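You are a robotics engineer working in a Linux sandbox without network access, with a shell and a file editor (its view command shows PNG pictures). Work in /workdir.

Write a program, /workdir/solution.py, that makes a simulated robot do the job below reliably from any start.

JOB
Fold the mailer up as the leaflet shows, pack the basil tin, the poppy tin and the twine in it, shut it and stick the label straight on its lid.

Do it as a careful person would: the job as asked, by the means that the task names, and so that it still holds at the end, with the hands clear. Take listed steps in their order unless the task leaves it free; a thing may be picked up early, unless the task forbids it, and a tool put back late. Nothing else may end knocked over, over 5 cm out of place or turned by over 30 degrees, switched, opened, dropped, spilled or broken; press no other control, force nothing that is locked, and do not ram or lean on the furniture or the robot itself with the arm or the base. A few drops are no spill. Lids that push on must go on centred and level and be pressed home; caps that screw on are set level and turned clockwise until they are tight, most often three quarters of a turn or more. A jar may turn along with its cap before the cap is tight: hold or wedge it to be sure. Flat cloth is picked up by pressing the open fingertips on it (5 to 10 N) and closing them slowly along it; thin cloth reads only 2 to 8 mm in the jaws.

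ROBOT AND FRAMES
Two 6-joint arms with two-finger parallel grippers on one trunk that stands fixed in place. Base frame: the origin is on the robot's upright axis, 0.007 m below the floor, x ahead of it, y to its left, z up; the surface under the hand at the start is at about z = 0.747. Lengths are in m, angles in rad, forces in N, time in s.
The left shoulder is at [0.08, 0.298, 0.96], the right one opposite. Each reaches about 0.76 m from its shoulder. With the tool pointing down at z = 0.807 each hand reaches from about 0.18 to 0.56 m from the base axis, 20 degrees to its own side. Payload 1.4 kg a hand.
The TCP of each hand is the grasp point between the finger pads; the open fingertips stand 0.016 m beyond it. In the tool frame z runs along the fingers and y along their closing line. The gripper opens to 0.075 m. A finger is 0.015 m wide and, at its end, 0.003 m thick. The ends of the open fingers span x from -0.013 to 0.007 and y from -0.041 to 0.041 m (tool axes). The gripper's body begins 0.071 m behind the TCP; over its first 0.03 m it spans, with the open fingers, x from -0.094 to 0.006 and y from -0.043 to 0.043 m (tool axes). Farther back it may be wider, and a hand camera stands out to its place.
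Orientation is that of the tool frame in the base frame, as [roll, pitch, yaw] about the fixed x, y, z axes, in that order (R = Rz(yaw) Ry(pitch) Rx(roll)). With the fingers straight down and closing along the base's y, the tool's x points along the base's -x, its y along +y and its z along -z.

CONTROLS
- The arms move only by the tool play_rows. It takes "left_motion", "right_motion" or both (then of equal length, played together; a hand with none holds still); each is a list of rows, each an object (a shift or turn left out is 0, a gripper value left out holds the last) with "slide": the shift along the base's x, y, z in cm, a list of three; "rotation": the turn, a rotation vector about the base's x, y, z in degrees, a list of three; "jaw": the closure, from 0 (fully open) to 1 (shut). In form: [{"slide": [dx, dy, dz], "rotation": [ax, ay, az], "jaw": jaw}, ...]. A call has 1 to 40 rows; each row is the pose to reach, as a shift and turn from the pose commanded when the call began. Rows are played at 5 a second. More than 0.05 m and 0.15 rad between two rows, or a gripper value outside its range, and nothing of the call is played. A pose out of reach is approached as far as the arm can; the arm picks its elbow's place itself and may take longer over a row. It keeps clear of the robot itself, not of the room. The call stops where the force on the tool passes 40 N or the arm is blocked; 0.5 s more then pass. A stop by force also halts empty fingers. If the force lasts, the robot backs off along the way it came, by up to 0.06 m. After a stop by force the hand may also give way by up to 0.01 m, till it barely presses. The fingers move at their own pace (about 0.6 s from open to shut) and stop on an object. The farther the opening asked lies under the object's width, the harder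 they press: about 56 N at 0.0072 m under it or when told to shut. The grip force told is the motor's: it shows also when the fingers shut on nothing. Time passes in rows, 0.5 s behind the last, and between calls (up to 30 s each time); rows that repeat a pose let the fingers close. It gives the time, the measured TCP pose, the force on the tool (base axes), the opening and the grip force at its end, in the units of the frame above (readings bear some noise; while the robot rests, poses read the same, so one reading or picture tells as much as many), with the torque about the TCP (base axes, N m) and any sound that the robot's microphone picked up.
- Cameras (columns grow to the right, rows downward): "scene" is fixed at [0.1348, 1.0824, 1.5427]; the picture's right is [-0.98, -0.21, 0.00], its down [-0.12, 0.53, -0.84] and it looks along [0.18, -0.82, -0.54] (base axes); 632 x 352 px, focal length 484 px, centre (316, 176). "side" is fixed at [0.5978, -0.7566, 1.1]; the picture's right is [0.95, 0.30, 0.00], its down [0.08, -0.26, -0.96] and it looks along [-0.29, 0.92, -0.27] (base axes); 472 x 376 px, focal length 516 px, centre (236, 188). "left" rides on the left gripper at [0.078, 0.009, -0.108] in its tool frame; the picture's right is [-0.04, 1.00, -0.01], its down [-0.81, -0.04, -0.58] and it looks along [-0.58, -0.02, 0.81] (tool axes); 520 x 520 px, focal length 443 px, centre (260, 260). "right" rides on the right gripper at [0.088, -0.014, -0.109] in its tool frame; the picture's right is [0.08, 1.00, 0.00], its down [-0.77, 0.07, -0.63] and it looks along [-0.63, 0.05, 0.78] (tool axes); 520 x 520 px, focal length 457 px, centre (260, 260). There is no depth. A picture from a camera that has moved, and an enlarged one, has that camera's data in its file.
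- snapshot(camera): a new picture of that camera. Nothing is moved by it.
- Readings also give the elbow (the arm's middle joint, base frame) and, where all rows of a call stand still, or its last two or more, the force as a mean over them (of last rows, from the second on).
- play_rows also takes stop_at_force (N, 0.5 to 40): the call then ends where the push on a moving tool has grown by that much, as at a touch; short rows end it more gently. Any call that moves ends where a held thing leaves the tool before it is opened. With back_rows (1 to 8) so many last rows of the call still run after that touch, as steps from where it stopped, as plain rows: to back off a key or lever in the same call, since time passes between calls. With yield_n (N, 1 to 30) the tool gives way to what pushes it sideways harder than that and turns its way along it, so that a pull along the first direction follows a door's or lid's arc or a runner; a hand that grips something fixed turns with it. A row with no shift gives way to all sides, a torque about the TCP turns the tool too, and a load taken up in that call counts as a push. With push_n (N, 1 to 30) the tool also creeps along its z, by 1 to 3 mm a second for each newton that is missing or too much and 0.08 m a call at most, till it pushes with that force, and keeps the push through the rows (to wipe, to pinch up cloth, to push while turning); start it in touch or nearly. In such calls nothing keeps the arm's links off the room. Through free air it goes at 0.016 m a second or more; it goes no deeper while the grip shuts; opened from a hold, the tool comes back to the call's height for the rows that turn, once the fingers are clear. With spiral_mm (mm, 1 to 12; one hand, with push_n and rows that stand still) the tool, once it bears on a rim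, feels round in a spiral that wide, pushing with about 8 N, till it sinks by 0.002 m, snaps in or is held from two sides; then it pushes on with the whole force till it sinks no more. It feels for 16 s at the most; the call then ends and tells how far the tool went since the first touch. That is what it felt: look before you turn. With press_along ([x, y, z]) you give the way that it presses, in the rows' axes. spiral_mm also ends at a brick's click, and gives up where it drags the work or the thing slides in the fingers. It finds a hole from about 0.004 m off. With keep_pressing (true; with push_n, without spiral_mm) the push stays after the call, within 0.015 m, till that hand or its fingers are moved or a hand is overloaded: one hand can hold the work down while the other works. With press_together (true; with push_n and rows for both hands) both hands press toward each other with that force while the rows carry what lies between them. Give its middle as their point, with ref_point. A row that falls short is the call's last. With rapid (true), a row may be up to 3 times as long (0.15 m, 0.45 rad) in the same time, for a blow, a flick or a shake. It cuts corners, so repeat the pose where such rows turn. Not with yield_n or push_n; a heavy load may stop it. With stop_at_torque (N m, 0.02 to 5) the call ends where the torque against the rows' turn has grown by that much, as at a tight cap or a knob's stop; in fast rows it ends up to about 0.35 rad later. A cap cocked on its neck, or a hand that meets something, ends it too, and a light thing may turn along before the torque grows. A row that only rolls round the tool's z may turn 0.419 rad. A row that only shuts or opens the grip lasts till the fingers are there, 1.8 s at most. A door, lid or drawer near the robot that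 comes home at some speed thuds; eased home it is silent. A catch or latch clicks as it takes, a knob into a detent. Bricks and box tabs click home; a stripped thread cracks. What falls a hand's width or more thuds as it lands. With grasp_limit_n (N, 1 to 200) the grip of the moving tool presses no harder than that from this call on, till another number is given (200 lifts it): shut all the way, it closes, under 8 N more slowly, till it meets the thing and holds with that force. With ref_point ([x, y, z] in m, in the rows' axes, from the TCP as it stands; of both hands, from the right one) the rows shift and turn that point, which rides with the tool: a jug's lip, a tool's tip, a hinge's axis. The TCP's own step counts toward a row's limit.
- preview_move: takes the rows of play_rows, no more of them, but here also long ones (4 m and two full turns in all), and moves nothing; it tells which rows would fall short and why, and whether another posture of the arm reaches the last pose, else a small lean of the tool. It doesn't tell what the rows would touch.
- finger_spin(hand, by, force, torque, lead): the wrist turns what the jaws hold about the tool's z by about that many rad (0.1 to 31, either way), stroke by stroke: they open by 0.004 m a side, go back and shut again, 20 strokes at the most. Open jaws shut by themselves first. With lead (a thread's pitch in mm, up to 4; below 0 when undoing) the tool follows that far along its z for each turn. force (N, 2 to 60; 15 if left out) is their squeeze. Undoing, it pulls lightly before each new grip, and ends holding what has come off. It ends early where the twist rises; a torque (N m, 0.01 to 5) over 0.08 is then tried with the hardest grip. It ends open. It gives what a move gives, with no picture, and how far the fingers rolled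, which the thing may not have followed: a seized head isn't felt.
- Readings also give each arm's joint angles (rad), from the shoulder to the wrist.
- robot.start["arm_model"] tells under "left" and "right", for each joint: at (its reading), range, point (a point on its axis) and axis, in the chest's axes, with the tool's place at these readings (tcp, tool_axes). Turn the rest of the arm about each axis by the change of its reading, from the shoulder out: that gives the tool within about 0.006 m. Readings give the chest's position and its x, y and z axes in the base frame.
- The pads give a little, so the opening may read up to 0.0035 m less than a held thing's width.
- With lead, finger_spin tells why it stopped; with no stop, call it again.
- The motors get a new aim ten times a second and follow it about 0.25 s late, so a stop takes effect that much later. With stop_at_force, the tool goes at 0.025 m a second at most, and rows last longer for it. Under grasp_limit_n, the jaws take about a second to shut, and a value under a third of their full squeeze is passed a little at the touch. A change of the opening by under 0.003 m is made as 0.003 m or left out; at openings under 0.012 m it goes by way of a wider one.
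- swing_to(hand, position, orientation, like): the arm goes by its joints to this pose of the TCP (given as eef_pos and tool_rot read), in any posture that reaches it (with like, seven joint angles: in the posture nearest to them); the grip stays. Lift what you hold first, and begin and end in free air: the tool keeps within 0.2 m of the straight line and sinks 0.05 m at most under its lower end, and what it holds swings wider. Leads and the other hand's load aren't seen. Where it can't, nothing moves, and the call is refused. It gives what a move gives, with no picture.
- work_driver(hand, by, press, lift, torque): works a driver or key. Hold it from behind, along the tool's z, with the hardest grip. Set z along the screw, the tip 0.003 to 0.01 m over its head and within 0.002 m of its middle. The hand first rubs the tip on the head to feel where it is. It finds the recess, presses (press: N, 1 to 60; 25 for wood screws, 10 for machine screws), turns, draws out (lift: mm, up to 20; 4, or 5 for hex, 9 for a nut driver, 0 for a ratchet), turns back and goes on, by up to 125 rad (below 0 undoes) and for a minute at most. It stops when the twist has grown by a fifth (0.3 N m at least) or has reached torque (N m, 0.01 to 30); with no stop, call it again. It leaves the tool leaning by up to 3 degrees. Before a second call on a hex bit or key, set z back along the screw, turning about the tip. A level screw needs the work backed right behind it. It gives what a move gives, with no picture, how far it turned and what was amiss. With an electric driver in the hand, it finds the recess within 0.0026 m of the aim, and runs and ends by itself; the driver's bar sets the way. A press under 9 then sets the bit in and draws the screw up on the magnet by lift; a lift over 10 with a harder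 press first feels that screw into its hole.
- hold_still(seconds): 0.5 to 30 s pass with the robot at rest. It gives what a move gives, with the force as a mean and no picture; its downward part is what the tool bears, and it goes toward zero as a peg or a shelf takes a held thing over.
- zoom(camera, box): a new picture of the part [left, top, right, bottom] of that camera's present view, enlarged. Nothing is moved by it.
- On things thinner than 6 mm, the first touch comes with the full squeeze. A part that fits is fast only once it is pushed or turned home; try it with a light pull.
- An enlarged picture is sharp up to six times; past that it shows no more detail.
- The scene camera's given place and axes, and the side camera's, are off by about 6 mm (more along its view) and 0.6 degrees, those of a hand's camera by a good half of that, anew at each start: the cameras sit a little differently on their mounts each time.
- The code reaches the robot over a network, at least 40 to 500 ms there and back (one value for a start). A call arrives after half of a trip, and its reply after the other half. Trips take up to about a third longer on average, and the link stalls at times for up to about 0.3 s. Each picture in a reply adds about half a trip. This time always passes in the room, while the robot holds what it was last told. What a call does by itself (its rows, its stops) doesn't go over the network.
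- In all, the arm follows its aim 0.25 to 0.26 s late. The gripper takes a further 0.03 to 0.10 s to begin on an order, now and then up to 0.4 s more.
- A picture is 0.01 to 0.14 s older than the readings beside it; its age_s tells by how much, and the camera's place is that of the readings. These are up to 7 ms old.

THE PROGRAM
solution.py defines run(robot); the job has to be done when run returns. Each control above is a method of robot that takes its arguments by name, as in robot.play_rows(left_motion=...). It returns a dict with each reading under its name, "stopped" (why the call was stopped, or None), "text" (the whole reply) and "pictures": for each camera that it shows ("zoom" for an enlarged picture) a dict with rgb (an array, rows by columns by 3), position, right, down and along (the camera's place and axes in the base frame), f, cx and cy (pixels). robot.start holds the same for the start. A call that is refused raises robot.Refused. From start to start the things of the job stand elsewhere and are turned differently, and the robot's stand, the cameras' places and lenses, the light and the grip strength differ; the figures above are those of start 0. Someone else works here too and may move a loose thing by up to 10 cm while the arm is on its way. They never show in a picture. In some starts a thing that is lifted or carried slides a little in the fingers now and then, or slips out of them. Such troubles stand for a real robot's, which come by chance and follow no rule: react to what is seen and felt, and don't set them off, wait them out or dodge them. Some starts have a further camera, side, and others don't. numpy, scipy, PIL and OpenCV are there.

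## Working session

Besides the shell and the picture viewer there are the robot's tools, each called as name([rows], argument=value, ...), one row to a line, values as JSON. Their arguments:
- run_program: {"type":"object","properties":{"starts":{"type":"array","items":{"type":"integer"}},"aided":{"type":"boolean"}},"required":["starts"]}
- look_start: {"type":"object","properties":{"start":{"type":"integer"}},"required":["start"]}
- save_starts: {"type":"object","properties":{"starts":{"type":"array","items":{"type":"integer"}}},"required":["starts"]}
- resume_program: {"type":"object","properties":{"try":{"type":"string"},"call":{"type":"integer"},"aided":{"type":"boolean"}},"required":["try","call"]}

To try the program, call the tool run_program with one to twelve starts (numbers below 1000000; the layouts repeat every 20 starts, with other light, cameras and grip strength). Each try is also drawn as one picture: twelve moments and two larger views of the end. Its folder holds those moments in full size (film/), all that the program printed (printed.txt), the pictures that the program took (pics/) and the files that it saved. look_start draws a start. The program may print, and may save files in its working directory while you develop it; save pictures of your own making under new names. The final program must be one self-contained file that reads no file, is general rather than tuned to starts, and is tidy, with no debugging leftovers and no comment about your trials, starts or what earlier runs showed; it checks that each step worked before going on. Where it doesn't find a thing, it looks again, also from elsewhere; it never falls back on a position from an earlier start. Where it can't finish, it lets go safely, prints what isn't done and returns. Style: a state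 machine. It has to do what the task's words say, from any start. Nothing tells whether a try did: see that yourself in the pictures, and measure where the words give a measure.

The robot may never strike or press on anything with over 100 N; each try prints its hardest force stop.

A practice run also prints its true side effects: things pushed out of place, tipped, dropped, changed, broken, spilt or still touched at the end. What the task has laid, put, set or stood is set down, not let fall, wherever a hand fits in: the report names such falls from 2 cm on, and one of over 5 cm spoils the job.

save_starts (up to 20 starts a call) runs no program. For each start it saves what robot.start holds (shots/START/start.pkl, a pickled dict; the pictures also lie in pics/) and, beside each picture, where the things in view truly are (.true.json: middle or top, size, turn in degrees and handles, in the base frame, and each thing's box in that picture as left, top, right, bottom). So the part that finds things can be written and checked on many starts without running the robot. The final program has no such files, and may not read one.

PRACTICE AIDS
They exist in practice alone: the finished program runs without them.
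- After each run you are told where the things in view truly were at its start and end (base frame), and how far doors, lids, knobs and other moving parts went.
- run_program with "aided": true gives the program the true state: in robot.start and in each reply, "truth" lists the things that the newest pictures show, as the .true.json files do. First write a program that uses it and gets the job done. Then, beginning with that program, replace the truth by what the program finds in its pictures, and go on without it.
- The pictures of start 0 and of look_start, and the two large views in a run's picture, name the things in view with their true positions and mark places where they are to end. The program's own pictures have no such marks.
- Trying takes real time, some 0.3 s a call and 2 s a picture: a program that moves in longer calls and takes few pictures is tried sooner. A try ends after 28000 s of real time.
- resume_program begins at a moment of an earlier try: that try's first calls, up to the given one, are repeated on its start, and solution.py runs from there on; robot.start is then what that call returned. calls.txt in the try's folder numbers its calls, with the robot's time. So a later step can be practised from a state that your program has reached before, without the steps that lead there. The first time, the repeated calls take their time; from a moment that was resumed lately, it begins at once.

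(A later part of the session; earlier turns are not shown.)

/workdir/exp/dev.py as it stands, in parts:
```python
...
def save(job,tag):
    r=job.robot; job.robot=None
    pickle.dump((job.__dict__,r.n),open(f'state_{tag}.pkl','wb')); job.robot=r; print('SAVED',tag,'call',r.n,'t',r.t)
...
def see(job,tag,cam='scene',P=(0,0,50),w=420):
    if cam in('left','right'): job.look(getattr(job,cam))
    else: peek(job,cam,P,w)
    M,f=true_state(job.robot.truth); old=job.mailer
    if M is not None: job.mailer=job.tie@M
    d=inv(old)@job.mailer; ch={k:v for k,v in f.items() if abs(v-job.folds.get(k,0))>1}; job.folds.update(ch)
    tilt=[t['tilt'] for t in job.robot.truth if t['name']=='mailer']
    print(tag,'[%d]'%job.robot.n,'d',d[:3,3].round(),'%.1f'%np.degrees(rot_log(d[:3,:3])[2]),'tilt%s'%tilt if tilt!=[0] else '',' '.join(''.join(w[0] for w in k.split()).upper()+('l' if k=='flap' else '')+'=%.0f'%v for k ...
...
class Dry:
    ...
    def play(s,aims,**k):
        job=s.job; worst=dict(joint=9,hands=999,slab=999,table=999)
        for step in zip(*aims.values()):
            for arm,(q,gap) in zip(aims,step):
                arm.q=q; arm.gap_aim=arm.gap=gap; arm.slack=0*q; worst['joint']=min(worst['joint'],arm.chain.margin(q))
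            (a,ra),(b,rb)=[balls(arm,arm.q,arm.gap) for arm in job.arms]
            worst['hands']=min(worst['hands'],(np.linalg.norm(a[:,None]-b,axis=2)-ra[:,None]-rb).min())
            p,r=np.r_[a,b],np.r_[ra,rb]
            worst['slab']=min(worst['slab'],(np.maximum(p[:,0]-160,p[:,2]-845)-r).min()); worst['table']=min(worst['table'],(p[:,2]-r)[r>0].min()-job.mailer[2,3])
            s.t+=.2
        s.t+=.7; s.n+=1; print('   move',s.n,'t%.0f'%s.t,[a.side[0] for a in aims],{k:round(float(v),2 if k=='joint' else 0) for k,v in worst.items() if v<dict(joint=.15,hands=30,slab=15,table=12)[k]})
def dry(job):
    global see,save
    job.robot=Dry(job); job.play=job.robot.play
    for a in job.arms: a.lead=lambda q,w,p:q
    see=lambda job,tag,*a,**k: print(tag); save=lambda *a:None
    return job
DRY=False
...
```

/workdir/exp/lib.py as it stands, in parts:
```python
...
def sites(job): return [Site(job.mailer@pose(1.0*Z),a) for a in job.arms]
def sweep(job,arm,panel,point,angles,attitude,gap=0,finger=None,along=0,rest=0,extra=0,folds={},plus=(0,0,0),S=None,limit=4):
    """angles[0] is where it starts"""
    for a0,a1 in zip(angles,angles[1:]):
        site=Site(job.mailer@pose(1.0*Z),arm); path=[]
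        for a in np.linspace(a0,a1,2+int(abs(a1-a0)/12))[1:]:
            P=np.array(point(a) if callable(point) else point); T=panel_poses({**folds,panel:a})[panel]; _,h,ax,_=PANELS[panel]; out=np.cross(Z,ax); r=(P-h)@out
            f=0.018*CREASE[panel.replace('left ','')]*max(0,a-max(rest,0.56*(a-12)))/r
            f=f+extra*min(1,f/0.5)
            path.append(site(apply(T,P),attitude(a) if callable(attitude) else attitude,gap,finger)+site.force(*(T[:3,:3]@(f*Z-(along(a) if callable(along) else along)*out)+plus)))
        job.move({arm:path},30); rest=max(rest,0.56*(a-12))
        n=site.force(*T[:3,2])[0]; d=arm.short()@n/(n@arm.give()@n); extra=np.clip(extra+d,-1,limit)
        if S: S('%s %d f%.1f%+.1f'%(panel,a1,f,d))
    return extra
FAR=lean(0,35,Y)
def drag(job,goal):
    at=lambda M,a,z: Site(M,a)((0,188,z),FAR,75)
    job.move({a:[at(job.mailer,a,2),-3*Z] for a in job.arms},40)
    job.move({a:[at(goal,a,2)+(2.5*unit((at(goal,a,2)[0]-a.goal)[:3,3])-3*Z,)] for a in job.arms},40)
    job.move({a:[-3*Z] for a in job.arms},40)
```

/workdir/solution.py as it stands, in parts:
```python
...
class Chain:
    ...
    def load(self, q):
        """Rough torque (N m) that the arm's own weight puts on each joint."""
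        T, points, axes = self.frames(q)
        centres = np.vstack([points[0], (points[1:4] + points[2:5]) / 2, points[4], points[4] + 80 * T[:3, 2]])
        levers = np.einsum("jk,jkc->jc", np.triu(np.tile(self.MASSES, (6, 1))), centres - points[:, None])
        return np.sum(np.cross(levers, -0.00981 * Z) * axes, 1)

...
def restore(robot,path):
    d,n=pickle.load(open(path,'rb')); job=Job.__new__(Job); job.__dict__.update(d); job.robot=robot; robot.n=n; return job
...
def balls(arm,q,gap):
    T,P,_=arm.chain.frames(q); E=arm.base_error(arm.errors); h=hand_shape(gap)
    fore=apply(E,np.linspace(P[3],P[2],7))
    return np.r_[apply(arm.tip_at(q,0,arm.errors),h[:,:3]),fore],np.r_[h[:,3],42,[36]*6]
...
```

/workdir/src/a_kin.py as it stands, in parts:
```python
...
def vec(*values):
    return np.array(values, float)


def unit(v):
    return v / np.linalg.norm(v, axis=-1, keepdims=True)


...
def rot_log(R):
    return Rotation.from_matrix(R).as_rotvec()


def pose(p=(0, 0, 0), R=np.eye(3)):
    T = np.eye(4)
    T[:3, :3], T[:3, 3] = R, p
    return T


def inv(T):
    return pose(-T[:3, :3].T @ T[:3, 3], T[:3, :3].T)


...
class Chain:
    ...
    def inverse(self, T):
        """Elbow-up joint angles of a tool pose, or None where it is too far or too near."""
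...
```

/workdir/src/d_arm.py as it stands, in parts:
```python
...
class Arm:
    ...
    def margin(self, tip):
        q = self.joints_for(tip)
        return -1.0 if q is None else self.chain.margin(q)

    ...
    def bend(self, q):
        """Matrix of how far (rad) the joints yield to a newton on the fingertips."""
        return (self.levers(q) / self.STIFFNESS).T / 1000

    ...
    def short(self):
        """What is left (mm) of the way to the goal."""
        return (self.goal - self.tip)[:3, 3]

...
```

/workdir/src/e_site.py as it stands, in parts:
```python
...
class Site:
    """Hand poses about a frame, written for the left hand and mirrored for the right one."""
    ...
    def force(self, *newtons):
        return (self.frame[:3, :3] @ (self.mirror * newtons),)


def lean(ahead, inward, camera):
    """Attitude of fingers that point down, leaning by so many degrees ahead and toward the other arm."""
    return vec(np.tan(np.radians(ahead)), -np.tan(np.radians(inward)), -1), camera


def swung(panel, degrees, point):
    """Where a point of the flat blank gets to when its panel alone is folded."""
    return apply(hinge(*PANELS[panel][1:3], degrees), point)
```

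View /workdir/v/a.png

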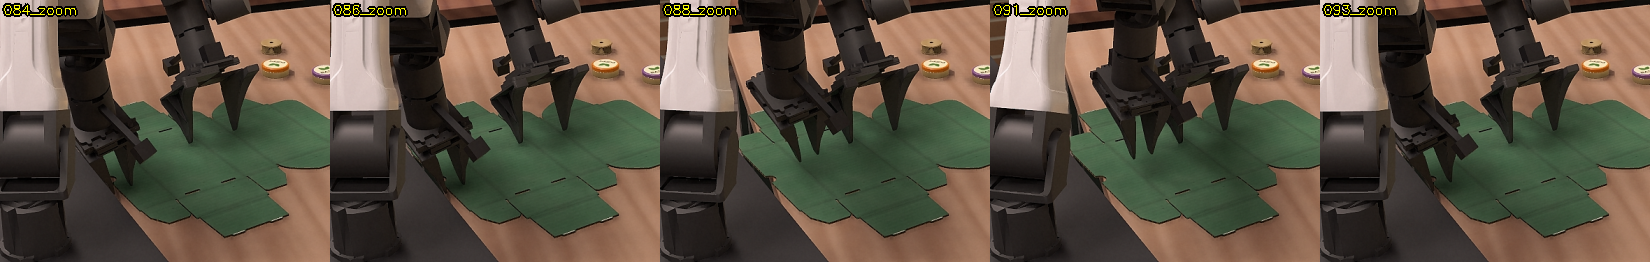

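```bash
cd /workdir && cat > exp/e12.py <<'E'
STATE='/workdir/runs/021_start11/state_cal.pkl'
def steps(job):
    R,L=job.arms; r,l=sites(job); mv=job.move; y=35
    def S(t):
        see(job,t,'side',(-103,-y,8),60); d=(inv(job.mailer)@L.tip)[:3,2]; print('    lean',np.degrees(np.arctan(d[:2]/-d[2])))
    mv({L:[l((-90,150,120),lean(12,5,Y),40),l((-100,y,30),lean(12,5,Y),40)],R:[r((75,100,120),FAR,75),r((75,30,20),FAR,75)]},200)
    mv({R:[r((75,30,4),FAR,75),-25*Z]},30)
    for t,push in ((12,9),(20,9)):
        pry=lambda p: l(p,lean(t,0,Y),40,-X)
        mv({L:[pry((-114,y,15))+(0*Z,),pry((-113,y,-1)),-2*Z]},30)
        mv({L:[pry((-108.7,y,-1))+l.force(push,0,-2)],R:[r.force(-3,0,-25)]},20); S('push')
        mv({L:[pry((-108.7,y,0))+l.force(push,0,0)]},10); S('0')
        mv({L:[pry((-108.7,y,2))+l.force(push,0,0.5)]},10); S('2')
        mv({L:[pry((-108.3,y,6))+l.force(push,0,0.5)]},10); S('6')
        mv({L:[pry((-107.3,y,12))+l.force(push,0,0)]},10); S('12')
        mv({L:[0*Z,pry((-116,y,15))]},30)
E
./dry e12 | grep  'move.*{.*:'
```

```text
   move 1 t5 ['r', 'l'] {'joint': 0.09}
   move 10 t25 ['r'] {'slab': 14.0}
   move 11 t28 ['r', 'l'] {'slab': 14.0}
```

resume_program(try="021_start11", call=60, aided=true)

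```text
start 11: the program ran to its end; ended at 176 s after 27 calls; force stops 0; side effects: post mailer is still touched; post mailer lid is still touched; picture: runs/029_start11/film.png
truly, at the start (base frame, m): mailer middle [0.361, -0.058, 0.743], turned -74.0 degrees; basil tin middle [0.692, 0.145, 0.751], turned -6.0 degrees; mailer inside top [0.365, -0.057, 0.744], turned -74.0 degrees; poppy tin middle [0.63, 0.215, 0.751], turned 133.0 degrees; twine middle [0.678, 0.315, 0.751], turned 63.0 degrees; label middle [0.569, -0.436, 0.816], turned -69.0 degrees; mailer right outer wall middle [0.398, -0.184, 0.743], turned to -0.0 degrees (shut 90.0, open 0.0); mailer right front ear middle [0.319, -0.2, 0.743], turned to -0.0 degrees (shut 90.0, open 0.0); mailer right wall top middle [0.406, -0.214, 0.743], turned to 0.0 degrees (shut 90.0, open 0.0); mailer right inner wall middle [0.415, -0.243, 0.743], turned to 0.0 degrees (shut 90.0, open 0.0); mailer front wall middle [0.283, -0.081, 0.743], turned to -0.0 degrees (shut 90.0, open 0.0); mailer right back ear middle [0.472, -0.154, 0.743], turned to 0.0 degrees (shut 90.0, open 0.0); mailer back wall middle [0.439, -0.035, 0.743], turned to -0.0 degrees (shut 90.0, open 0.0); mailer right lid wing middle [0.548, -0.12, 0.743], turned to 0.0 degrees (shut 90.0, open 0.0); mailer lid middle [0.516, -0.013, 0.743], turned to -0.0 degrees (shut 90.0, open 0.0); mailer left front ear middle [0.249, 0.037, 0.743], turned to -0.0 degrees (shut 90.0, open 0.0)
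truly, at the end (base frame, m): mailer middle [0.343, -0.002, 0.743], turned -87.0 degrees; basil tin middle [0.692, 0.145, 0.751], turned -6.0 degrees; mailer inside top [0.347, -0.001, 0.744], turned -87.0 degrees; poppy tin middle [0.63, 0.215, 0.751], turned 133.0 degrees; twine middle [0.678, 0.315, 0.751], turned 63.0 degrees; label middle [0.569, -0.436, 0.816], turned -69.0 degrees; mailer back wall middle [0.424, 0.003, 0.743], turned to -0.0 degrees (shut 90.0, open 0.0); mailer front wall middle [0.262, -0.007, 0.743], turned to 0.5 degrees (shut 90.0, open 0.0); mailer left back ear middle [0.415, 0.127, 0.743], turned to 0.0 degrees (shut 90.0, open 0.0); mailer lid middle [0.504, 0.008, 0.743], turned to 0.0 degrees (shut 90.0, open 0.0); mailer right front ear middle [0.27, -0.13, 0.743], turned to 0.0 degrees (shut 90.0, open 0.0); mailer left lid wing middle [0.498, 0.12, 0.743], turned to 0.0 degrees (shut 90.0, open 0.0); mailer left outer wall middle [0.335, 0.129, 0.743], turned to 0.0 degrees (shut 90.0, open 0.0); mailer right outer wall middle [0.351, -0.132, 0.743], turned to 0.0 degrees (shut 90.0, open 0.0); mailer left wall top middle [0.333, 0.16, 0.743], turned to 0.0 degrees (shut 90.0, open 0.0); mailer right back ear middle [0.43, -0.12, 0.743], turned to 0.0 degrees (shut 90.0, open 0.0)
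truly, parts that move: mailer right outer wall turns from 90 (shut) to 0 (open) degrees: -0 at the start, -0 to -0 on the way, 0 at the end; mailer right front ear turns from 90 (shut) to 0 (open) degrees: -0 at the start, -0 to -0 on the way, 0 at the end; mailer right wall top turns from 90 (shut) to 0 (open) degrees: 0 at the start, 0 to 0.1 on the way, 0.1 at the end; mailer right inner wall turns from 90 (shut) to 0 (open) degrees: 0 at the start, 0 to 0 on the way, -0 at the end; mailer front wall turns from 90 (shut) to 0 (open) degrees: -0 at the start, -0 to 6.1 on the way, 0.5 at the end; mailer right back ear turns from 90 (shut) to 0 (open) degrees: 0 at the start, 0 to 0 on the way, 0 at the end; mailer back wall turns from 90 (shut) to 0 (open) degrees: -0 at the start, -0 to 0.1 on the way, -0 at the end; mailer right lid wing turns from 90 (shut) to 0 (open) degrees: 0 at the start, 0 to 0 on the way, 0 at the end
push [66] d [-0. -0.  0.] -0.0   | l[64 34 -4]F[ 4 -1 25] r[-93 -35   0]F[-12  -2   0]
    lean [11.8 -0.1]
0 [68] d [0. 0. 0.] 0.0   | l[64 34 -4]F[ 3 -1 26] r[-93 -36   0]F[-13  -1  -2]
    lean [11.8 -0.1]
2 [70] d [0. 0. 0.] 0.0   | l[64 34 -4]F[ 4  0 26] r[-93 -35   1]F[-11   0  -8]
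    lean [11.8 -0.1]
6 [72] d [0. 0. 0.] 0.0   | l[64 34 -4]F[ 3  0 28] r[-93 -35   1]F[-11   0 -10]
    lean [11.8 -0.1]
12 [74] d [0. 0. 0.] 0.0   | l[64 34 -4]F[ 3  0 27] r[-93 -35   2]F[-10   1 -11]
    lean [11.6 -0.1]
push [78] d [ 0. -0. -0.] 0.0   | l[64 34 -4]F[ 4 -1 26] r[-93 -38   9]F[-12  -3   6]
    lean [19.7 -0.7]
0 [80] d [0. 0. 0.] 0.0   | l[64 34 -4]F[ 4  1 26] r[-90 -38  10]F[-9 -1 -3]
    lean [20.  -0.7]
2 [82] d [ 0. -0.  0.] 0.0   | l[64 34 -4]F[ 4 -1 26] r[-90 -38  10]F[-10   0  -3]
    lean [20.  -0.6]
6 [84] d [-0.  0. -0.] -0.0  F=3 | l[64 34 -4]F[ 3 -1 27] r[-90 -38  12]F[-9 -1 -4]
    lean [19.9 -0.6]
12 [86] d [-0.  0.  0.] -0.0  F=6 | l[64 34 -4]F[ 4  0 28] r[-90 -38  16]F[-9 -1 -4]
    lean [19.9 -0.5]
```

```bash
cd /workdir && ./last 5 330
```

```text
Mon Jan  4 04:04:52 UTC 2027
runs/029_start11
```

View /workdir/v/a.png

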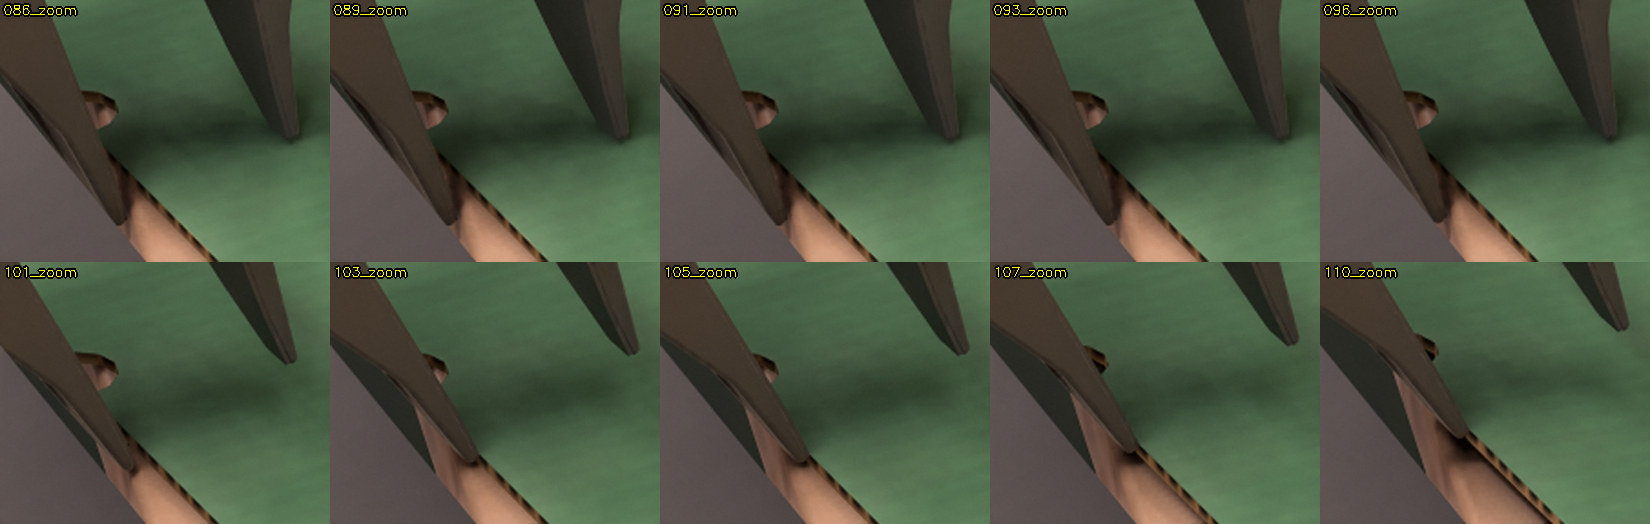

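```bash
cd /workdir && python3 - <<'E'
s=open('exp/lib.py').read()
s=s.replace("site=Site(job.mailer@pose(1.0*Z),arm); path","site=Site(pose(off)@job.mailer@pose(1.0*Z),arm); path").replace("S=None,limit=4)","S=None,limit=4,off=0*Z)")
s=s.replace("2.5*unit((at(goal,a,2)[0]-a.goal)[:3,3])","3*unit((at(goal,a,2)[0]-a.goal)[:3,3]+1e-6)")
open('exp/lib.py','w').write(s)
E
cat > exp/e11.py <<'E'
STATE='/workdir/runs/021_start11/state_cal.pkl'
def steps(job):
    R,L=job.arms; r,l=sites(job); mv=job.move; S=lambda t: see(job,t,'side',(-20,0,50),380)
    mv({a:[s((0,188,120),FAR,75),s((0,188,20),FAR,75)] for a,s in zip(job.arms,sites(job))},200)
    drag(job,pose((382,0,job.mailer[2,3]))); S('dragged'); r,l=sites(job)
    y=30; att=lambda t: lean(t,5,Y); pry=lambda p,t=15: l(p,att(t),30,-X)
    mv({L:[0*Z,l((0,188,25),FAR,75),pry((-115,y,20))],R:[0*Z,r((0,188,25),FAR,75),r((80,30,20),FAR,75)]},200)
    mv({L:[pry((-114,y,0)),-2*Z],R:[r((80,30,4),FAR,75),-20*Z]},30); S('landed'); save(job,'landed')
    mv({L:[pry((-108.7,y,0))+l.force(7,0,-2),l.force(7,0,0)],R:[r.force(-2,0,-20)]*2},20); S('push'); off=-L.short(); print(off)
    sweep(job,L,'front',(-108.7,y,0),(0,20,38),lambda a:att(15-0.6*a),30,-X,along=7,extra=1,S=S,off=off)
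    mv({L:[pry(swung('front',25,(-110,y,0)),0)+(0*Z,),pry((-118,y,15)),pry((-115,y,5))]},40); S('off')
    if job.folds.get('front',0)<6 and not DRY: return
    depth=12; P=lambda a:(-108.7+depth*np.sin(np.radians(min(90,a+15))),y,-1.5-depth*np.cos(np.radians(min(90,a+15))))
    sweep(job,L,'front',P,(10,17,40,70,100,125,140,155),att(15),30,-X,rest=15,along=lambda a:np.interp(a,(30,70,130,160),(5,2.5,1.5,0)),S=S,off=off)
    sweep(job,L,'front',P,(150,70),att(15),30,-X,rest=85,off=off); r,l=sites(job)
    mv({L:[pry((-80,y,80))]},80); S('free'); save(job,'front')
E
./dry e11 382 0 0| grep  'move.*{.*:'
```

```text
   move 1 t5 ['l', 'r'] {'joint': 0.1}
   move 15 t32 ['r'] {'hands': 17.0}
   move 16 t33 ['r'] {'hands': 8.0}
   move 17 t34 ['r'] {'hands': 3.0}
   move 18 t38 ['r'] {'hands': 5.0}
```

resume_program(try="021_start11", call=60, aided=true)

```text
start 11: the program crashed; ended at 155 s after 14 calls; force stops 0; side effects: post mailer is still touched; post mailer front is still touched; post mailer lid is still touched; picture: runs/030_start11/film.png
truly, at the start (base frame, m): mailer middle [0.361, -0.058, 0.743], turned -74.0 degrees; basil tin middle [0.692, 0.145, 0.751], turned -6.0 degrees; mailer inside top [0.365, -0.057, 0.744], turned -74.0 degrees; poppy tin middle [0.63, 0.215, 0.751], turned 133.0 degrees; twine middle [0.678, 0.315, 0.751], turned 63.0 degrees; label middle [0.569, -0.436, 0.816], turned -69.0 degrees; mailer right outer wall middle [0.398, -0.184, 0.743], turned to -0.0 degrees (shut 90.0, open 0.0); mailer right front ear middle [0.319, -0.2, 0.743], turned to -0.0 degrees (shut 90.0, open 0.0); mailer right wall top middle [0.406, -0.214, 0.743], turned to 0.0 degrees (shut 90.0, open 0.0); mailer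 right inner wall middle [0.415, -0.243, 0.743], turned to 0.0 degrees (shut 90.0, open 0.0); mailer front wall middle [0.283, -0.081, 0.743], turned to -0.0 degrees (shut 90.0, open 0.0); mailer right back ear middle [0.472, -0.154, 0.743], turned to 0.0 degrees (shut 90.0, open 0.0); mailer back wall middle [0.439, -0.035, 0.743], turned to -0.0 degrees (shut 90.0, open 0.0); mailer right lid wing middle [0.548, -0.12, 0.743], turned to 0.0 degrees (shut 90.0, open 0.0); mailer lid middle [0.516, -0.013, 0.743], turned to -0.0 degrees (shut 90.0, open 0.0); mailer left front ear middle [0.249, 0.037, 0.743], turned to -0.0 degrees (shut 90.0, open 0.0)
truly, at the end (base frame, m): mailer middle [0.377, 0.005, 0.747], turned -89.0 degrees; basil tin middle [0.692, 0.145, 0.751], turned -6.0 degrees; mailer inside top [0.381, 0.005, 0.748], turned -89.0 degrees; poppy tin middle [0.63, 0.215, 0.751], turned 133.0 degrees; twine middle [0.678, 0.315, 0.751], turned 63.0 degrees; label middle [0.569, -0.436, 0.816], turned -69.0 degrees; mailer front wall middle [0.296, 0.003, 0.758], turned to 9.4 degrees (shut 90.0, open 0.0); mailer back wall middle [0.458, 0.006, 0.743], turned to 4.6 degrees (shut 90.0, open 0.0); mailer left back ear middle [0.454, 0.13, 0.743], turned to 0.0 degrees (shut 90.0, open 0.0); mailer lid middle [0.538, 0.008, 0.743], turned to -0.0 degrees (shut 90.0, open 0.0); mailer right front ear middle [0.3, -0.12, 0.758], turned to 0.0 degrees (shut 90.0, open 0.0); mailer left lid wing middle [0.536, 0.12, 0.743], turned to 0.1 degrees (shut 90.0, open 0.0); mailer left outer wall middle [0.374, 0.136, 0.748], turned to 0.9 degrees (shut 90.0, open 0.0); mailer right outer wall middle [0.379, -0.126, 0.748], turned to 0.8 degrees (shut 90.0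, open 0.0); mailer left wall top middle [0.373, 0.167, 0.748], turned to -0.0 degrees (shut 90.0, open 0.0); mailer left front ear middle [0.295, 0.127, 0.758], turned to 0.0 degrees (shut 90.0, open 0.0)
truly, parts that move: mailer right outer wall turns from 90 (shut) to 0 (open) degrees: -0 at the start, -0 to 0.8 on the way, 0.8 at the end; mailer right front ear turns from 90 (shut) to 0 (open) degrees: -0 at the start, -0 to -0 on the way, 0 at the end; mailer right wall top turns from 90 (shut) to 0 (open) degrees: 0 at the start, -0.1 to 0.1 on the way, -0 at the end; mailer right inner wall turns from 90 (shut) to 0 (open) degrees: 0 at the start, 0 to 0.1 on the way, 0.1 at the end; mailer front wall turns from 90 (shut) to 0 (open) degrees: -0 at the start, -0 to 9.4 on the way, 9.4 at the end; mailer right back ear turns from 90 (shut) to 0 (open) degrees: 0 at the start, 0 to 0 on the way, 0 at the end; mailer back wall turns from 90 (shut) to 0 (open) degrees: -0 at the start, -0 to 4.6 on the way, 4.6 at the end; mailer right lid wing turns from 90 (shut) to 0 (open) degrees: 0 at the start, 0 to 0 on the way, 0 at the end
dragged [66] d [33.  5.  0.] -2.6   | l[  7 188   6]F[-2  0  5] r[   0 -187    7]F[-1 -2  8]
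landed [69] d [ 0. -0.  0.] 0.1   | l[73 33  1]F[ 0  0 25] r[-105  -28    7]F[-1  1  8]
SAVED landed call 69 t 146.8
push [71] d [ 0.  0. -0.] 0.0   | l[71 31  1]F[ 1  0 24] r[-94 -27   7]F[-9 -2  2]
[0.7 2.9 2.3]
front 20 f2.0+0.9 [73] d [ 0. -0.  2.] 0.1 tilt[3] F=8 B=3 | l[71 31  0]F[ 4  1 23] r[-92 -26  19]F[-10  -2  -1]
  [74] ['right hand out of reach, approached as far as the arm can: row 2 (row 2: the arm would meet the other arm; short by 0.004 m and 0.017 rad)']
Traceback (most recent call last):
  File "solution.py", line 857, in run
    steps(job)
    ~~~~~^^^^^
  File "solution.py", line 888, in steps
    sweep(job,L,'front',(-108.7,y,0),(0,20,38),lambda a:att(15-0.6*a),30,-X,along=7,extra=1,S=S,off=off)
    ~~~~~^^^^^^^^^^^^^^^^^^^^^^^^^^^^^^^^^^^^^^^^^^^^^^^^^^^^^^^^^^^^^^^^^^^^^^^^^^^^^^^^^^^^^^^^^^^^^^^
  File "solution.py", line 869, in sweep
    job.move({arm:path},30); rest=max(rest,0.56*(a-12))
    ~~~~~~~~^^^^^^^^^^^^^^^
  File "solution.py", line 618, in move
    self.play(aims, **options)
    ~~~~~~~~~^^^^^^^^^^^^^^^^^
  File "solution.py", line 579, in play
    raise Trouble(f"a move ended early: {reply['stopped'] or 'out of reach'}")
<run_path>.Trouble: a move ended early: out of reach
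```

```bash
cd /workdir && ./last 5 330
```

```text
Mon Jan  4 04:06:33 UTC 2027
runs/030_start11
```

View /workdir/v/a.png

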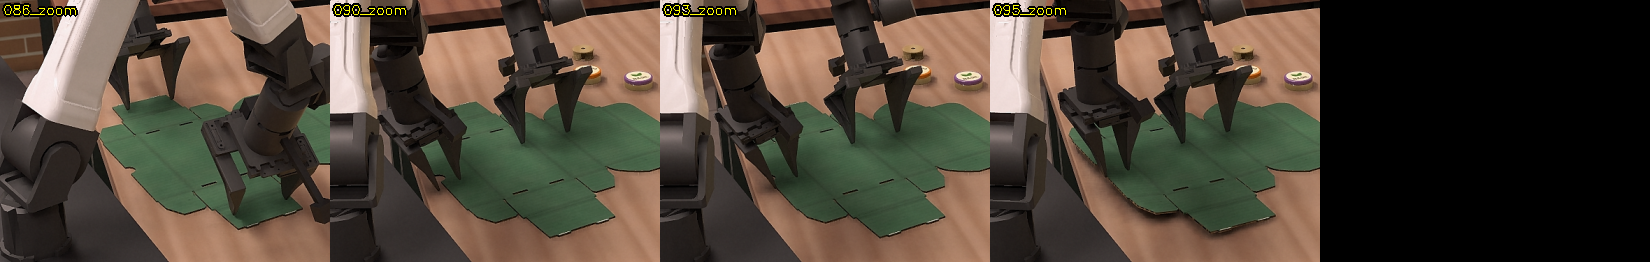

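```bash
cd /workdir && cat > exp/e13.py <<'E'
STATE='/workdir/runs/021_start11/state_cal.pkl'
def steps(job):
    rng=np.random.default_rng(1); L,R=job.arms; data=[]
    def row(a,T,gap): return {"slide":((T[:3,3]-a.aim[:3,3])/10).tolist(),"rotation":np.degrees(rot_log(T[:3,:3]@a.aim[:3,:3].T)).tolist(),"jaw":1-gap/75}
    def att(a):
        cam=[-X,Y,vec(-1,1,0)][rng.integers(3)]
        return Site(np.eye(4),a)((0,0,0),lean(rng.uniform(-10,30),rng.uniform(-5,50 if cam[0] else 35),cam))[0][:3,:3]
    ok=lambda a,T:(q:=a.chain.inverse(T)) is not None and a.chain.margin(q)>0.05
    while len(data)<220:
        if len(data)<160:
            p=vec(rng.uniform(330,460),rng.uniform(0,60),800); d=unit(vec(rng.uniform(-1,1),-rng.uniform(0.3,1),rng.uniform(-0.1,0.3))); e=p+rng.uniform(-1,1,3)*(70,0,30)+30*Y
            A=[pose(p,att(L))]*2; Rr=att(R); B=[pose(e+260*d,Rr),pose(e,Rr)]
        else:
            A=[L.aim]*2; Rr=att(R); e=vec(170,rng.uniform(-150,30),rng.uniform(755,830)); B=[pose(e+200*X,Rr),pose(e,Rr)]
        if not all(ok(L,T) for T in A[:1]) or not all(ok(R,T) for T in B) or B[0][0,3]<290: continue
        r=job.robot.preview_move(left_motion=[row(L,T,75) for T in A],right_motion=[row(R,T,75) for T in B])
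        data.append((A,B,r['text']))
        if len(data) in(1,2,170): print(r['text'][:500],[k for k in r])
    pickle.dump(data,open('probe.pkl','wb'))
E
./mk e13
```

```text
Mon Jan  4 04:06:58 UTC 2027
```

resume_program(try="021_start11", call=60)

```text
start 11: the program ran to its end; ended at 227 s after 220 calls; force stops 0; side effects: none; picture: runs/031_start11/film.png
truly, at the start (base frame, m): mailer middle [0.361, -0.058, 0.743], turned -74.0 degrees; basil tin middle [0.692, 0.145, 0.751], turned -6.0 degrees; mailer inside top [0.365, -0.057, 0.744], turned -74.0 degrees; poppy tin middle [0.63, 0.215, 0.751], turned 133.0 degrees; twine middle [0.678, 0.315, 0.751], turned 63.0 degrees; label middle [0.569, -0.436, 0.816], turned -69.0 degrees; mailer right outer wall middle [0.398, -0.184, 0.743], turned to -0.0 degrees (shut 90.0, open 0.0); mailer right front ear middle [0.319, -0.2, 0.743], turned to -0.0 degrees (shut 90.0, open 0.0); mailer right wall top middle [0.406, -0.214, 0.743], turned to 0.0 degrees (shut 90.0, open 0.0); mailer right inner wall middle [0.415, -0.243, 0.743], turned to 0.0 degrees (shut 90.0, open 0.0); mailer front wall middle [0.283, -0.081, 0.743], turned to -0.0 degrees (shut 90.0, open 0.0); mailer right back ear middle [0.472, -0.154, 0.743], turned to 0.0 degrees (shut 90.0, open 0.0); mailer back wall middle [0.439, -0.035, 0.743], turned to -0.0 degrees (shut 90.0, open 0.0); mailer right lid wing middle [0.548, -0.12, 0.743], turned to 0.0 degrees (shut 90.0, open 0.0); mailer lid middle [0.516, -0.013, 0.743], turned to -0.0 degrees (shut 90.0, open 0.0); mailer left front ear middle [0.249, 0.037, 0.743], turned to -0.0 degrees (shut 90.0, open 0.0)
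truly, at the end (base frame, m): mailer middle [0.343, -0.002, 0.743], turned -87.0 degrees; basil tin middle [0.692, 0.145, 0.751], turned -6.0 degrees; mailer inside top [0.347, -0.001, 0.744], turned -87.0 degrees; poppy tin middle [0.63, 0.215, 0.751], turned 133.0 degrees; twine middle [0.678, 0.315, 0.751], turned 63.0 degrees; label middle [0.569, -0.436, 0.816], turned -69.0 degrees; mailer right inner wall middle [0.354, -0.193, 0.743], turned to -0.0 degrees (shut 90.0, open 0.0); mailer left inner wall middle [0.331, 0.19, 0.743], turned to 0.0 degrees (shut 90.0, open 0.0); mailer right wall top middle [0.353, -0.163, 0.743], turned to 0.1 degrees (shut 90.0, open 0.0); mailer right front ear middle [0.27, -0.13, 0.743], turned to 0.0 degrees (shut 90.0, open 0.0); mailer left wall top middle [0.333, 0.16, 0.743], turned to 0.0 degrees (shut 90.0, open 0.0); mailer right outer wall middle [0.351, -0.132, 0.743], turned to -0.0 degrees (shut 90.0, open 0.0); mailer left front ear middle [0.255, 0.117, 0.743], turned to 0.0 degrees (shut 90.0, open 0.0); mailer left outer wall middle [0.335, 0.129, 0.743], turned to -0.0 degrees (shut 90.0, open 0.0); mailer right back ear middle [0.43, -0.12, 0.743], turned to 0.0 degrees (shut 90.0, open 0.0)
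truly, parts that move: mailer right outer wall turns from 90 (shut) to 0 (open) degrees: -0 at the start, -0 to -0 on the way, -0 at the end; mailer right front ear turns from 90 (shut) to 0 (open) degrees: -0 at the start, -0 to -0 on the way, 0 at the end; mailer right wall top turns from 90 (shut) to 0 (open) degrees: 0 at the start, 0 to 0.1 on the way, 0.1 at the end; mailer right inner wall turns from 90 (shut) to 0 (open) degrees: 0 at the start, 0 to 0 on the way, -0 at the end; mailer front wall turns from 90 (shut) to 0 (open) degrees: -0 at the start, -0 to -0 on the way, -0 at the end; mailer right back ear turns from 90 (shut) to 0 (open) degrees: 0 at the start, 0 to 0 on the way, 0 at the end; mailer back wall turns from 90 (shut) to 0 (open) degrees: -0 at the start, -0 to -0 on the way, -0 at the end; mailer right lid wing turns from 90 (shut) to 0 (open) degrees: 0 at the start, 0 to 0 on the way, 0 at the end
every row is in reach ['stopped', 'text', 'every row is in reach', 'pictures']
every row is in reach ['stopped', 'text', 'every row is in reach', 'pictures']
right hand would fall short: row 2 (row 2: the arm would meet the robot's body; short by 0.028 m and 0.0 rad; no clear posture reaches the last pose from here) ['stopped', 'text', 'right hand would fall short', 'pictures']
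```

```bash
cd /workdir && cat > tools/probe.py <<'E'
import re,pickle,collections
exec(open('/workdir/solution.py').read())
class N: pass
job=restore(N(),'/workdir/runs/021_start11/state_cal.pkl'); L,R=job.arms
for a in job.arms: a.errors=a.errors*0
D=pickle.load(open('/workdir/runs/031_start11/probe.pkl','rb'))
print(collections.Counter(re.sub(r'[\d.]+','#',t)[:90] for _,_,t in D[:160]))
out=[]
for A,B,t in D[160:]:
    m=re.search(r"row 2: the arm would meet the robot's body; short by ([\d.]+) m and ([\d.]+)",t)
    if not m or 'row 1' in t: continue
    T=pose(float(m[1])*1000*X)@B[1]; p,r=balls(R,R.chain.inverse(T),75)
    d=np.hypot(np.maximum(p[:,0]-160,0),np.maximum(p[:,2]-845,0))+np.minimum(0,np.maximum(p[:,0]-160,p[:,2]-845))-r; k=d.argmin()
    out.append((int(k),int(d[k]),int(p[k,0]),int(p[k,2]),float(m[2])))
print(sorted(out),len(p))
E
python3 tools/probe.py
```

```text
Counter({'right hand would fall short: row # (row #: the arm would meet the other arm; short by # m ': 133, 'every row is in reach': 25, "right hand would fall short: row #, # (row #: the arm would meet the robot's body; short b": 1, 'left hand would fall short: row #, # (row #: the arm would meet the other arm; short by # ': 1})
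[(2, -16, 143, 791, 0.0), (30, -19, 140, 815, 0.0), (30, -17, 142, 825, 0.0), (30, -10, 149, 829, 0.0), (34, -16, 143, 827, 0.0), (34, -15, 144, 829, 0.0), (42, -20, 139, 823, 0.0), (42, -6, 153, 834, 0.0), (46, -18, 141, 824, 0.0), (46, -14, 145, 829, 0.0), (46, -13, 146, 828, 0.0), (58, -14, 141, 830, 0.0), (58, -14, 145, 824, 0.0), (58, -11, 148, 827, 0.0), (58, -11, 148, 830, 0.0), (58, -7, 146, 837, 0.0), (66, -21, 138, 822, 0.0), (74, -20, 137, 824, 0.0), (78, -17, 142, 822, 0.0), (78, -17, 142, 826, 0.0), (102, -13, 146, 829, 0.0), (102, -10, 146, 834, 0.0), (106, -8, 151, 833, 0.0), (125, 5, 165, 842, 0.0), (126, -11, 148, 811, 0.0), (126, -8, 151, 836, 0.0), (126, -5, 154, 820, 0.0), (126, -2, 157, 784, 0.0), (126, 5, 165, 846, 0.0), (127, 5, 165, 839, 0.0), (138, -12, 147, 827, 0.0), (142, -12, 147, 831, 0.0), (150, -12, 147, 826, 0.0), (150, -10, 149, 831, 0.0), (150, -7, 152, 824, 0.0), (150, -3, 156, 818, 0.0), (150, -1, 158, 826, 0.0), (150, 0, 160, 798, 0.0), (150, 0, 160, 819, 0.0), (168, 7, 178, 852, 0.0), (168, 13, 185, 848, 0.0), (178, -7, 177, 848, 0.0), (178, -6, 171, 859, 0.0), (178, -6, 175, 853, 0.0), (178, -6, 178, 830, 0.0), (178, -5, 151, 864, 0.0), (178, -5, 175, 856, 0.0), (178, -5, 179, 820, 0.0), (178, -4, 180, 830, 0.0), (178, -4, 180, 833, 0.0), (178, -4, 180, 846, 0.0), (178, -3, 181, 830, 0.0), (178, -2, 182, 835, 0.0), (178, 0, 185, 850, 0.0), (178, 2, 174, 868, 0.0), (178, 5, 84, 875, 0.0), (178, 7, 103, 877, 0.0), (178, 20, 113, 890, 0.0)] 186
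```

```bash
cd /workdir && cat >> tools/probe.py <<'E'
C=[]
for A,B,t in D[:160]:
    m=re.search(r"row 2: the arm would meet the other arm; short by ([\d.]+) m and ([\d.]+)",t)
    if not m or 'row 1' in t or float(m[2])>0.01: continue
    T=pose(float(m[1])*1000*unit((B[0]-B[1])[:3,3]))@B[1]; C.append((L.chain.inverse(A[1]),R.chain.inverse(T)))
def part(k): return 'finger' if k<152 else 'body' if k<172 else 'wrist' if k<175 else 'boom' if k<178 else 'cam' if k==178 else 'fore'
res=collections.defaultdict(list)
for qa,qb in C:
    (a,ra),(b,rb)=balls(L,qa,75),balls(R,qb,75); d=np.linalg.norm(a[:,None]-b,axis=2)-ra[:,None]-rb; i,j=np.unravel_index(d.argmin(),d.shape)
    res[tuple(sorted((part(i),part(j))))].append(int(d.min()))
for k,v in res.items(): print(k,sorted(v))
E
python3 tools/probe.py | tail -n +3
```

```text
('finger', 'wrist') [-29, -29, -28, -27, -26, -26, -26, -25, -24, -24, -24, -24, -23, -23, -23, -23, -22, -21, -21, -19, -18, -16, -16, -15, -15, -14, -14, -12, -10, -10, -9, -9, -7, -5, -3, 9, 9, 30]
('body', 'wrist') [-24, -23, -22, -22, -17, -15, 16, 20]
('body', 'cam') [-21, -17, -14, -10, -10, -6, 0, 36]
('body', 'finger') [-10, -8, -8, -8, -8, -7, -7, -7, -7, -7, -6, -6, -5, -5, -5, -5, -5, -4, -4, -4, -3, -3, -3, -2, -2, -2, -2, -2, -2, -1, -1, 0, 0, 0, 0, 0, 1, 4, 8, 8, 13, 14, 18, 19, 34]
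('body', 'body') [-18, -18, -17, -14, -14, -13, -11, -11, -10, -9, -9, -9, -6, -4, -3, -3, 2, 4]
('finger', 'finger') [2, 2, 3, 3, 4, 5, 12, 13, 13, 18, 30]
('cam', 'finger') [-14, -9]
('fore', 'fore') [0]
('cam', 'wrist') [-29, -21]
```

```bash
cd /workdir && python3 - <<'E'
s=open('exp/dev.py').read()
s=s.replace("""    for a in job.arms: a.lead=lambda q,w,p:q
""","""    for a in job.arms: a.lead=(lambda a: lambda q,w,p:q+a.bend(q)@p)(a); a.short=lambda: 0*Z
""").replace("hands=30,slab=15,table=12","hands=35,slab=15,table=5")
open('exp/dev.py','w').write(s)
E
cat > exp/e11.py <<'E'
STATE='/workdir/runs/030_start11/state_landed.pkl'
def steps(job):
    R,L=job.arms; r,l=sites(job); mv=job.move; S=lambda t: see(job,t,'side',(-20,0,50),380)
    y=40; att=lambda t: lean(t,15,Y); pry=lambda p,t=15: l(p,att(t),30,-X); hold=lean(0,35,-X)
    mv({L:[0*Z,pry((-115,y,20)),pry((-115,y,20))],R:[0*Z,r((80,50,30),FAR,75),r((30,50,20),hold)]},200)
    mv({L:[pry((-114,y,0)),-2*Z],R:[r((30,50,3),hold),-22*Z]},30); S('landed')
    mv({L:[pry((-108.7,y,0))+l.force(7,0,-2),l.force(7,0,0)]},20); S('push'); off=-L.short(); print(off)
    sweep(job,L,'front',(-108.7,y,0),(0,20,38),lambda a:att(15-0.6*a),30,-X,along=7,extra=1.5,S=S,off=off)
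    mv({L:[pry(swung('front',25,(-110,y,0)),0)+(0*Z,),pry((-118,y,15)),pry((-115,y,5))]},40); S('off')
    if job.folds.get('front',0)<6 and not DRY: return
    depth=12; P=lambda a:(-108.7+depth*np.sin(np.radians(min(90,a+15))),y,-1.5-depth*np.cos(np.radians(min(90,a+15))))
    sweep(job,L,'front',P,(10,17,40,70,100,125,140,155),att(15),30,-X,rest=15,along=lambda a:np.interp(a,(30,70,130,160),(5,2.5,1.5,0)),S=S,off=off)
    sweep(job,L,'front',P,(150,70),att(15),30,-X,rest=85,off=off); r,l=sites(job)
    mv({L:[pry((-80,y,80))]},80); S('free'); save(job,'front')
E
./dry e11 | grep  'move.*{.*:'
```

```text
   move 2 t9 ['r', 'l'] {'table': -7.0}
   move 3 t12 ['r'] {'table': -7.0}
   move 4 t13 ['r'] {'table': -7.0}
   move 5 t15 ['r'] {'table': -7.0}
   move 6 t17 ['r'] {'table': -7.0}
   move 7 t19 ['r'] {'table': -7.0}
   move 8 t20 ['r'] {'table': -7.0}
   move 9 t22 ['r'] {'table': -7.0}
   move 10 t24 ['r'] {'table': -7.0}
   move 11 t26 ['r'] {'table': -7.0}
   move 12 t27 ['r'] {'table': -7.0}
   move 13 t28 ['r'] {'table': -7.0}
   move 14 t32 ['r'] {'table': -7.0}
   move 15 t33 ['r'] {'table': -7.0}
```

resume_program(try="030_start11", call=69, aided=true)

```text
start 11: the program ran to its end; ended at 171 s after 11 calls; force stops 0; side effects: post mailer is still touched; picture: runs/032_start11/film.png
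truly, at the start (base frame, m): mailer middle [0.361, -0.058, 0.743], turned -74.0 degrees; basil tin middle [0.692, 0.145, 0.751], turned -6.0 degrees; mailer inside top [0.365, -0.057, 0.744], turned -74.0 degrees; poppy tin middle [0.63, 0.215, 0.751], turned 133.0 degrees; twine middle [0.678, 0.315, 0.751], turned 63.0 degrees; label middle [0.569, -0.436, 0.816], turned -69.0 degrees; mailer right outer wall middle [0.398, -0.184, 0.743], turned to -0.0 degrees (shut 90.0, open 0.0); mailer right front ear middle [0.319, -0.2, 0.743], turned to -0.0 degrees (shut 90.0, open 0.0); mailer right wall top middle [0.406, -0.214, 0.743], turned to 0.0 degrees (shut 90.0, open 0.0); mailer right inner wall middle [0.415, -0.243, 0.743], turned to 0.0 degrees (shut 90.0, open 0.0); mailer front wall middle [0.283, -0.081, 0.743], turned to -0.0 degrees (shut 90.0, open 0.0); mailer right back ear middle [0.472, -0.154, 0.743], turned to 0.0 degrees (shut 90.0, open 0.0); mailer back wall middle [0.439, -0.035, 0.743], turned to -0.0 degrees (shut 90.0, open 0.0); mailer right lid wing middle [0.548, -0.12, 0.743], turned to 0.0 degrees (shut 90.0, open 0.0); mailer lid middle [0.516, -0.013, 0.743], turned to -0.0 degrees (shut 90.0, open 0.0); mailer left front ear middle [0.249, 0.037, 0.743], turned to -0.0 degrees (shut 90.0, open 0.0)
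truly, at the end (base frame, m): mailer middle [0.381, 0.006, 0.743], turned -87.0 degrees; basil tin middle [0.692, 0.145, 0.751], turned -6.0 degrees; mailer inside top [0.385, 0.006, 0.744], turned -87.0 degrees; poppy tin middle [0.63, 0.215, 0.751], turned 133.0 degrees; twine middle [0.678, 0.315, 0.751], turned 63.0 degrees; label middle [0.569, -0.436, 0.816], turned -69.0 degrees; mailer front wall middle [0.3, 0.001, 0.743], turned to 0.0 degrees (shut 90.0, open 0.0); mailer left outer wall middle [0.374, 0.137, 0.743], turned to 0.1 degrees (shut 90.0, open 0.0); mailer back wall middle [0.463, 0.011, 0.743], turned to 0.0 degrees (shut 90.0, open 0.0); mailer left back ear middle [0.454, 0.134, 0.743], turned to 0.1 degrees (shut 90.0, open 0.0); mailer right front ear middle [0.308, -0.122, 0.743], turned to 0.0 degrees (shut 90.0, open 0.0); mailer left wall top middle [0.372, 0.168, 0.743], turned to -0.0 degrees (shut 90.0, open 0.0); mailer left front ear middle [0.294, 0.125, 0.743], turned to 0.0 degrees (shut 90.0, open 0.0); mailer left inner wall middle [0.37, 0.198, 0.743], turned to 0.0 degrees (shut 90.0, open 0.0); mailer right outer wall middle [0.389, -0.125, 0.743], turned to 0.2 degrees (shut 90.0, open 0.0); mailer left lid wing middle [0.537, 0.127, 0.743], turned to 0.0 degrees (shut 90.0, open 0.0)
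truly, parts that move: mailer right outer wall turns from 90 (shut) to 0 (open) degrees: -0 at the start, -0 to 0.2 on the way, 0.2 at the end; mailer right front ear turns from 90 (shut) to 0 (open) degrees: -0 at the start, -0 to -0 on the way, 0 at the end; mailer right wall top turns from 90 (shut) to 0 (open) degrees: 0 at the start, -0.1 to 0.1 on the way, -0 at the end; mailer right inner wall turns from 90 (shut) to 0 (open) degrees: 0 at the start, 0 to 0.1 on the way, 0.1 at the end; mailer front wall turns from 90 (shut) to 0 (open) degrees: -0 at the start, -0 to -0 on the way, 0 at the end; mailer right back ear turns from 90 (shut) to 0 (open) degrees: 0 at the start, 0 to 0 on the way, 0 at the end; mailer back wall turns from 90 (shut) to 0 (open) degrees: -0 at the start, -0 to -0 on the way, 0 at the end; mailer right lid wing turns from 90 (shut) to 0 (open) degrees: 0 at the start, 0 to 0 on the way, 0 at the end
landed [72] d [-0. -0.  0.] -0.0   | l[23 53 -1]F[ 1 -1 22] r[-102  -42    7]F[-3  0 13]
push [74] d [ 1.  0. -0.] 0.6   | l[22 54 -1]F[ 1 -2 24] r[-94 -40   8]F[-7 -2  2]
[ 1.6 -0.9  3.1]
front 20 f2.5-7.2 [76] d [ 4.  1. -0.] 1.7   | l[22 54 -1]F[ 0 -1 24] r[-37 -25  45]F[-2 -2  1]
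front 38 f0.6-4.8 [78] d [ 0. -0. -0.] 0.0   | l[22 54 -1]F[ 0 -1 24] r[-35 -32  38]F[-2 -2  0]
off [80] d [-0.  0.  0.] -0.0   | l[22 54 -1]F[ 0 -2 24] r[-110  -39    9]F[ 1 -1  2]
```

```bash
cd /workdir && ./last 5 330
```

```text
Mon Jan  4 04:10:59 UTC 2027
runs/032_start11
```

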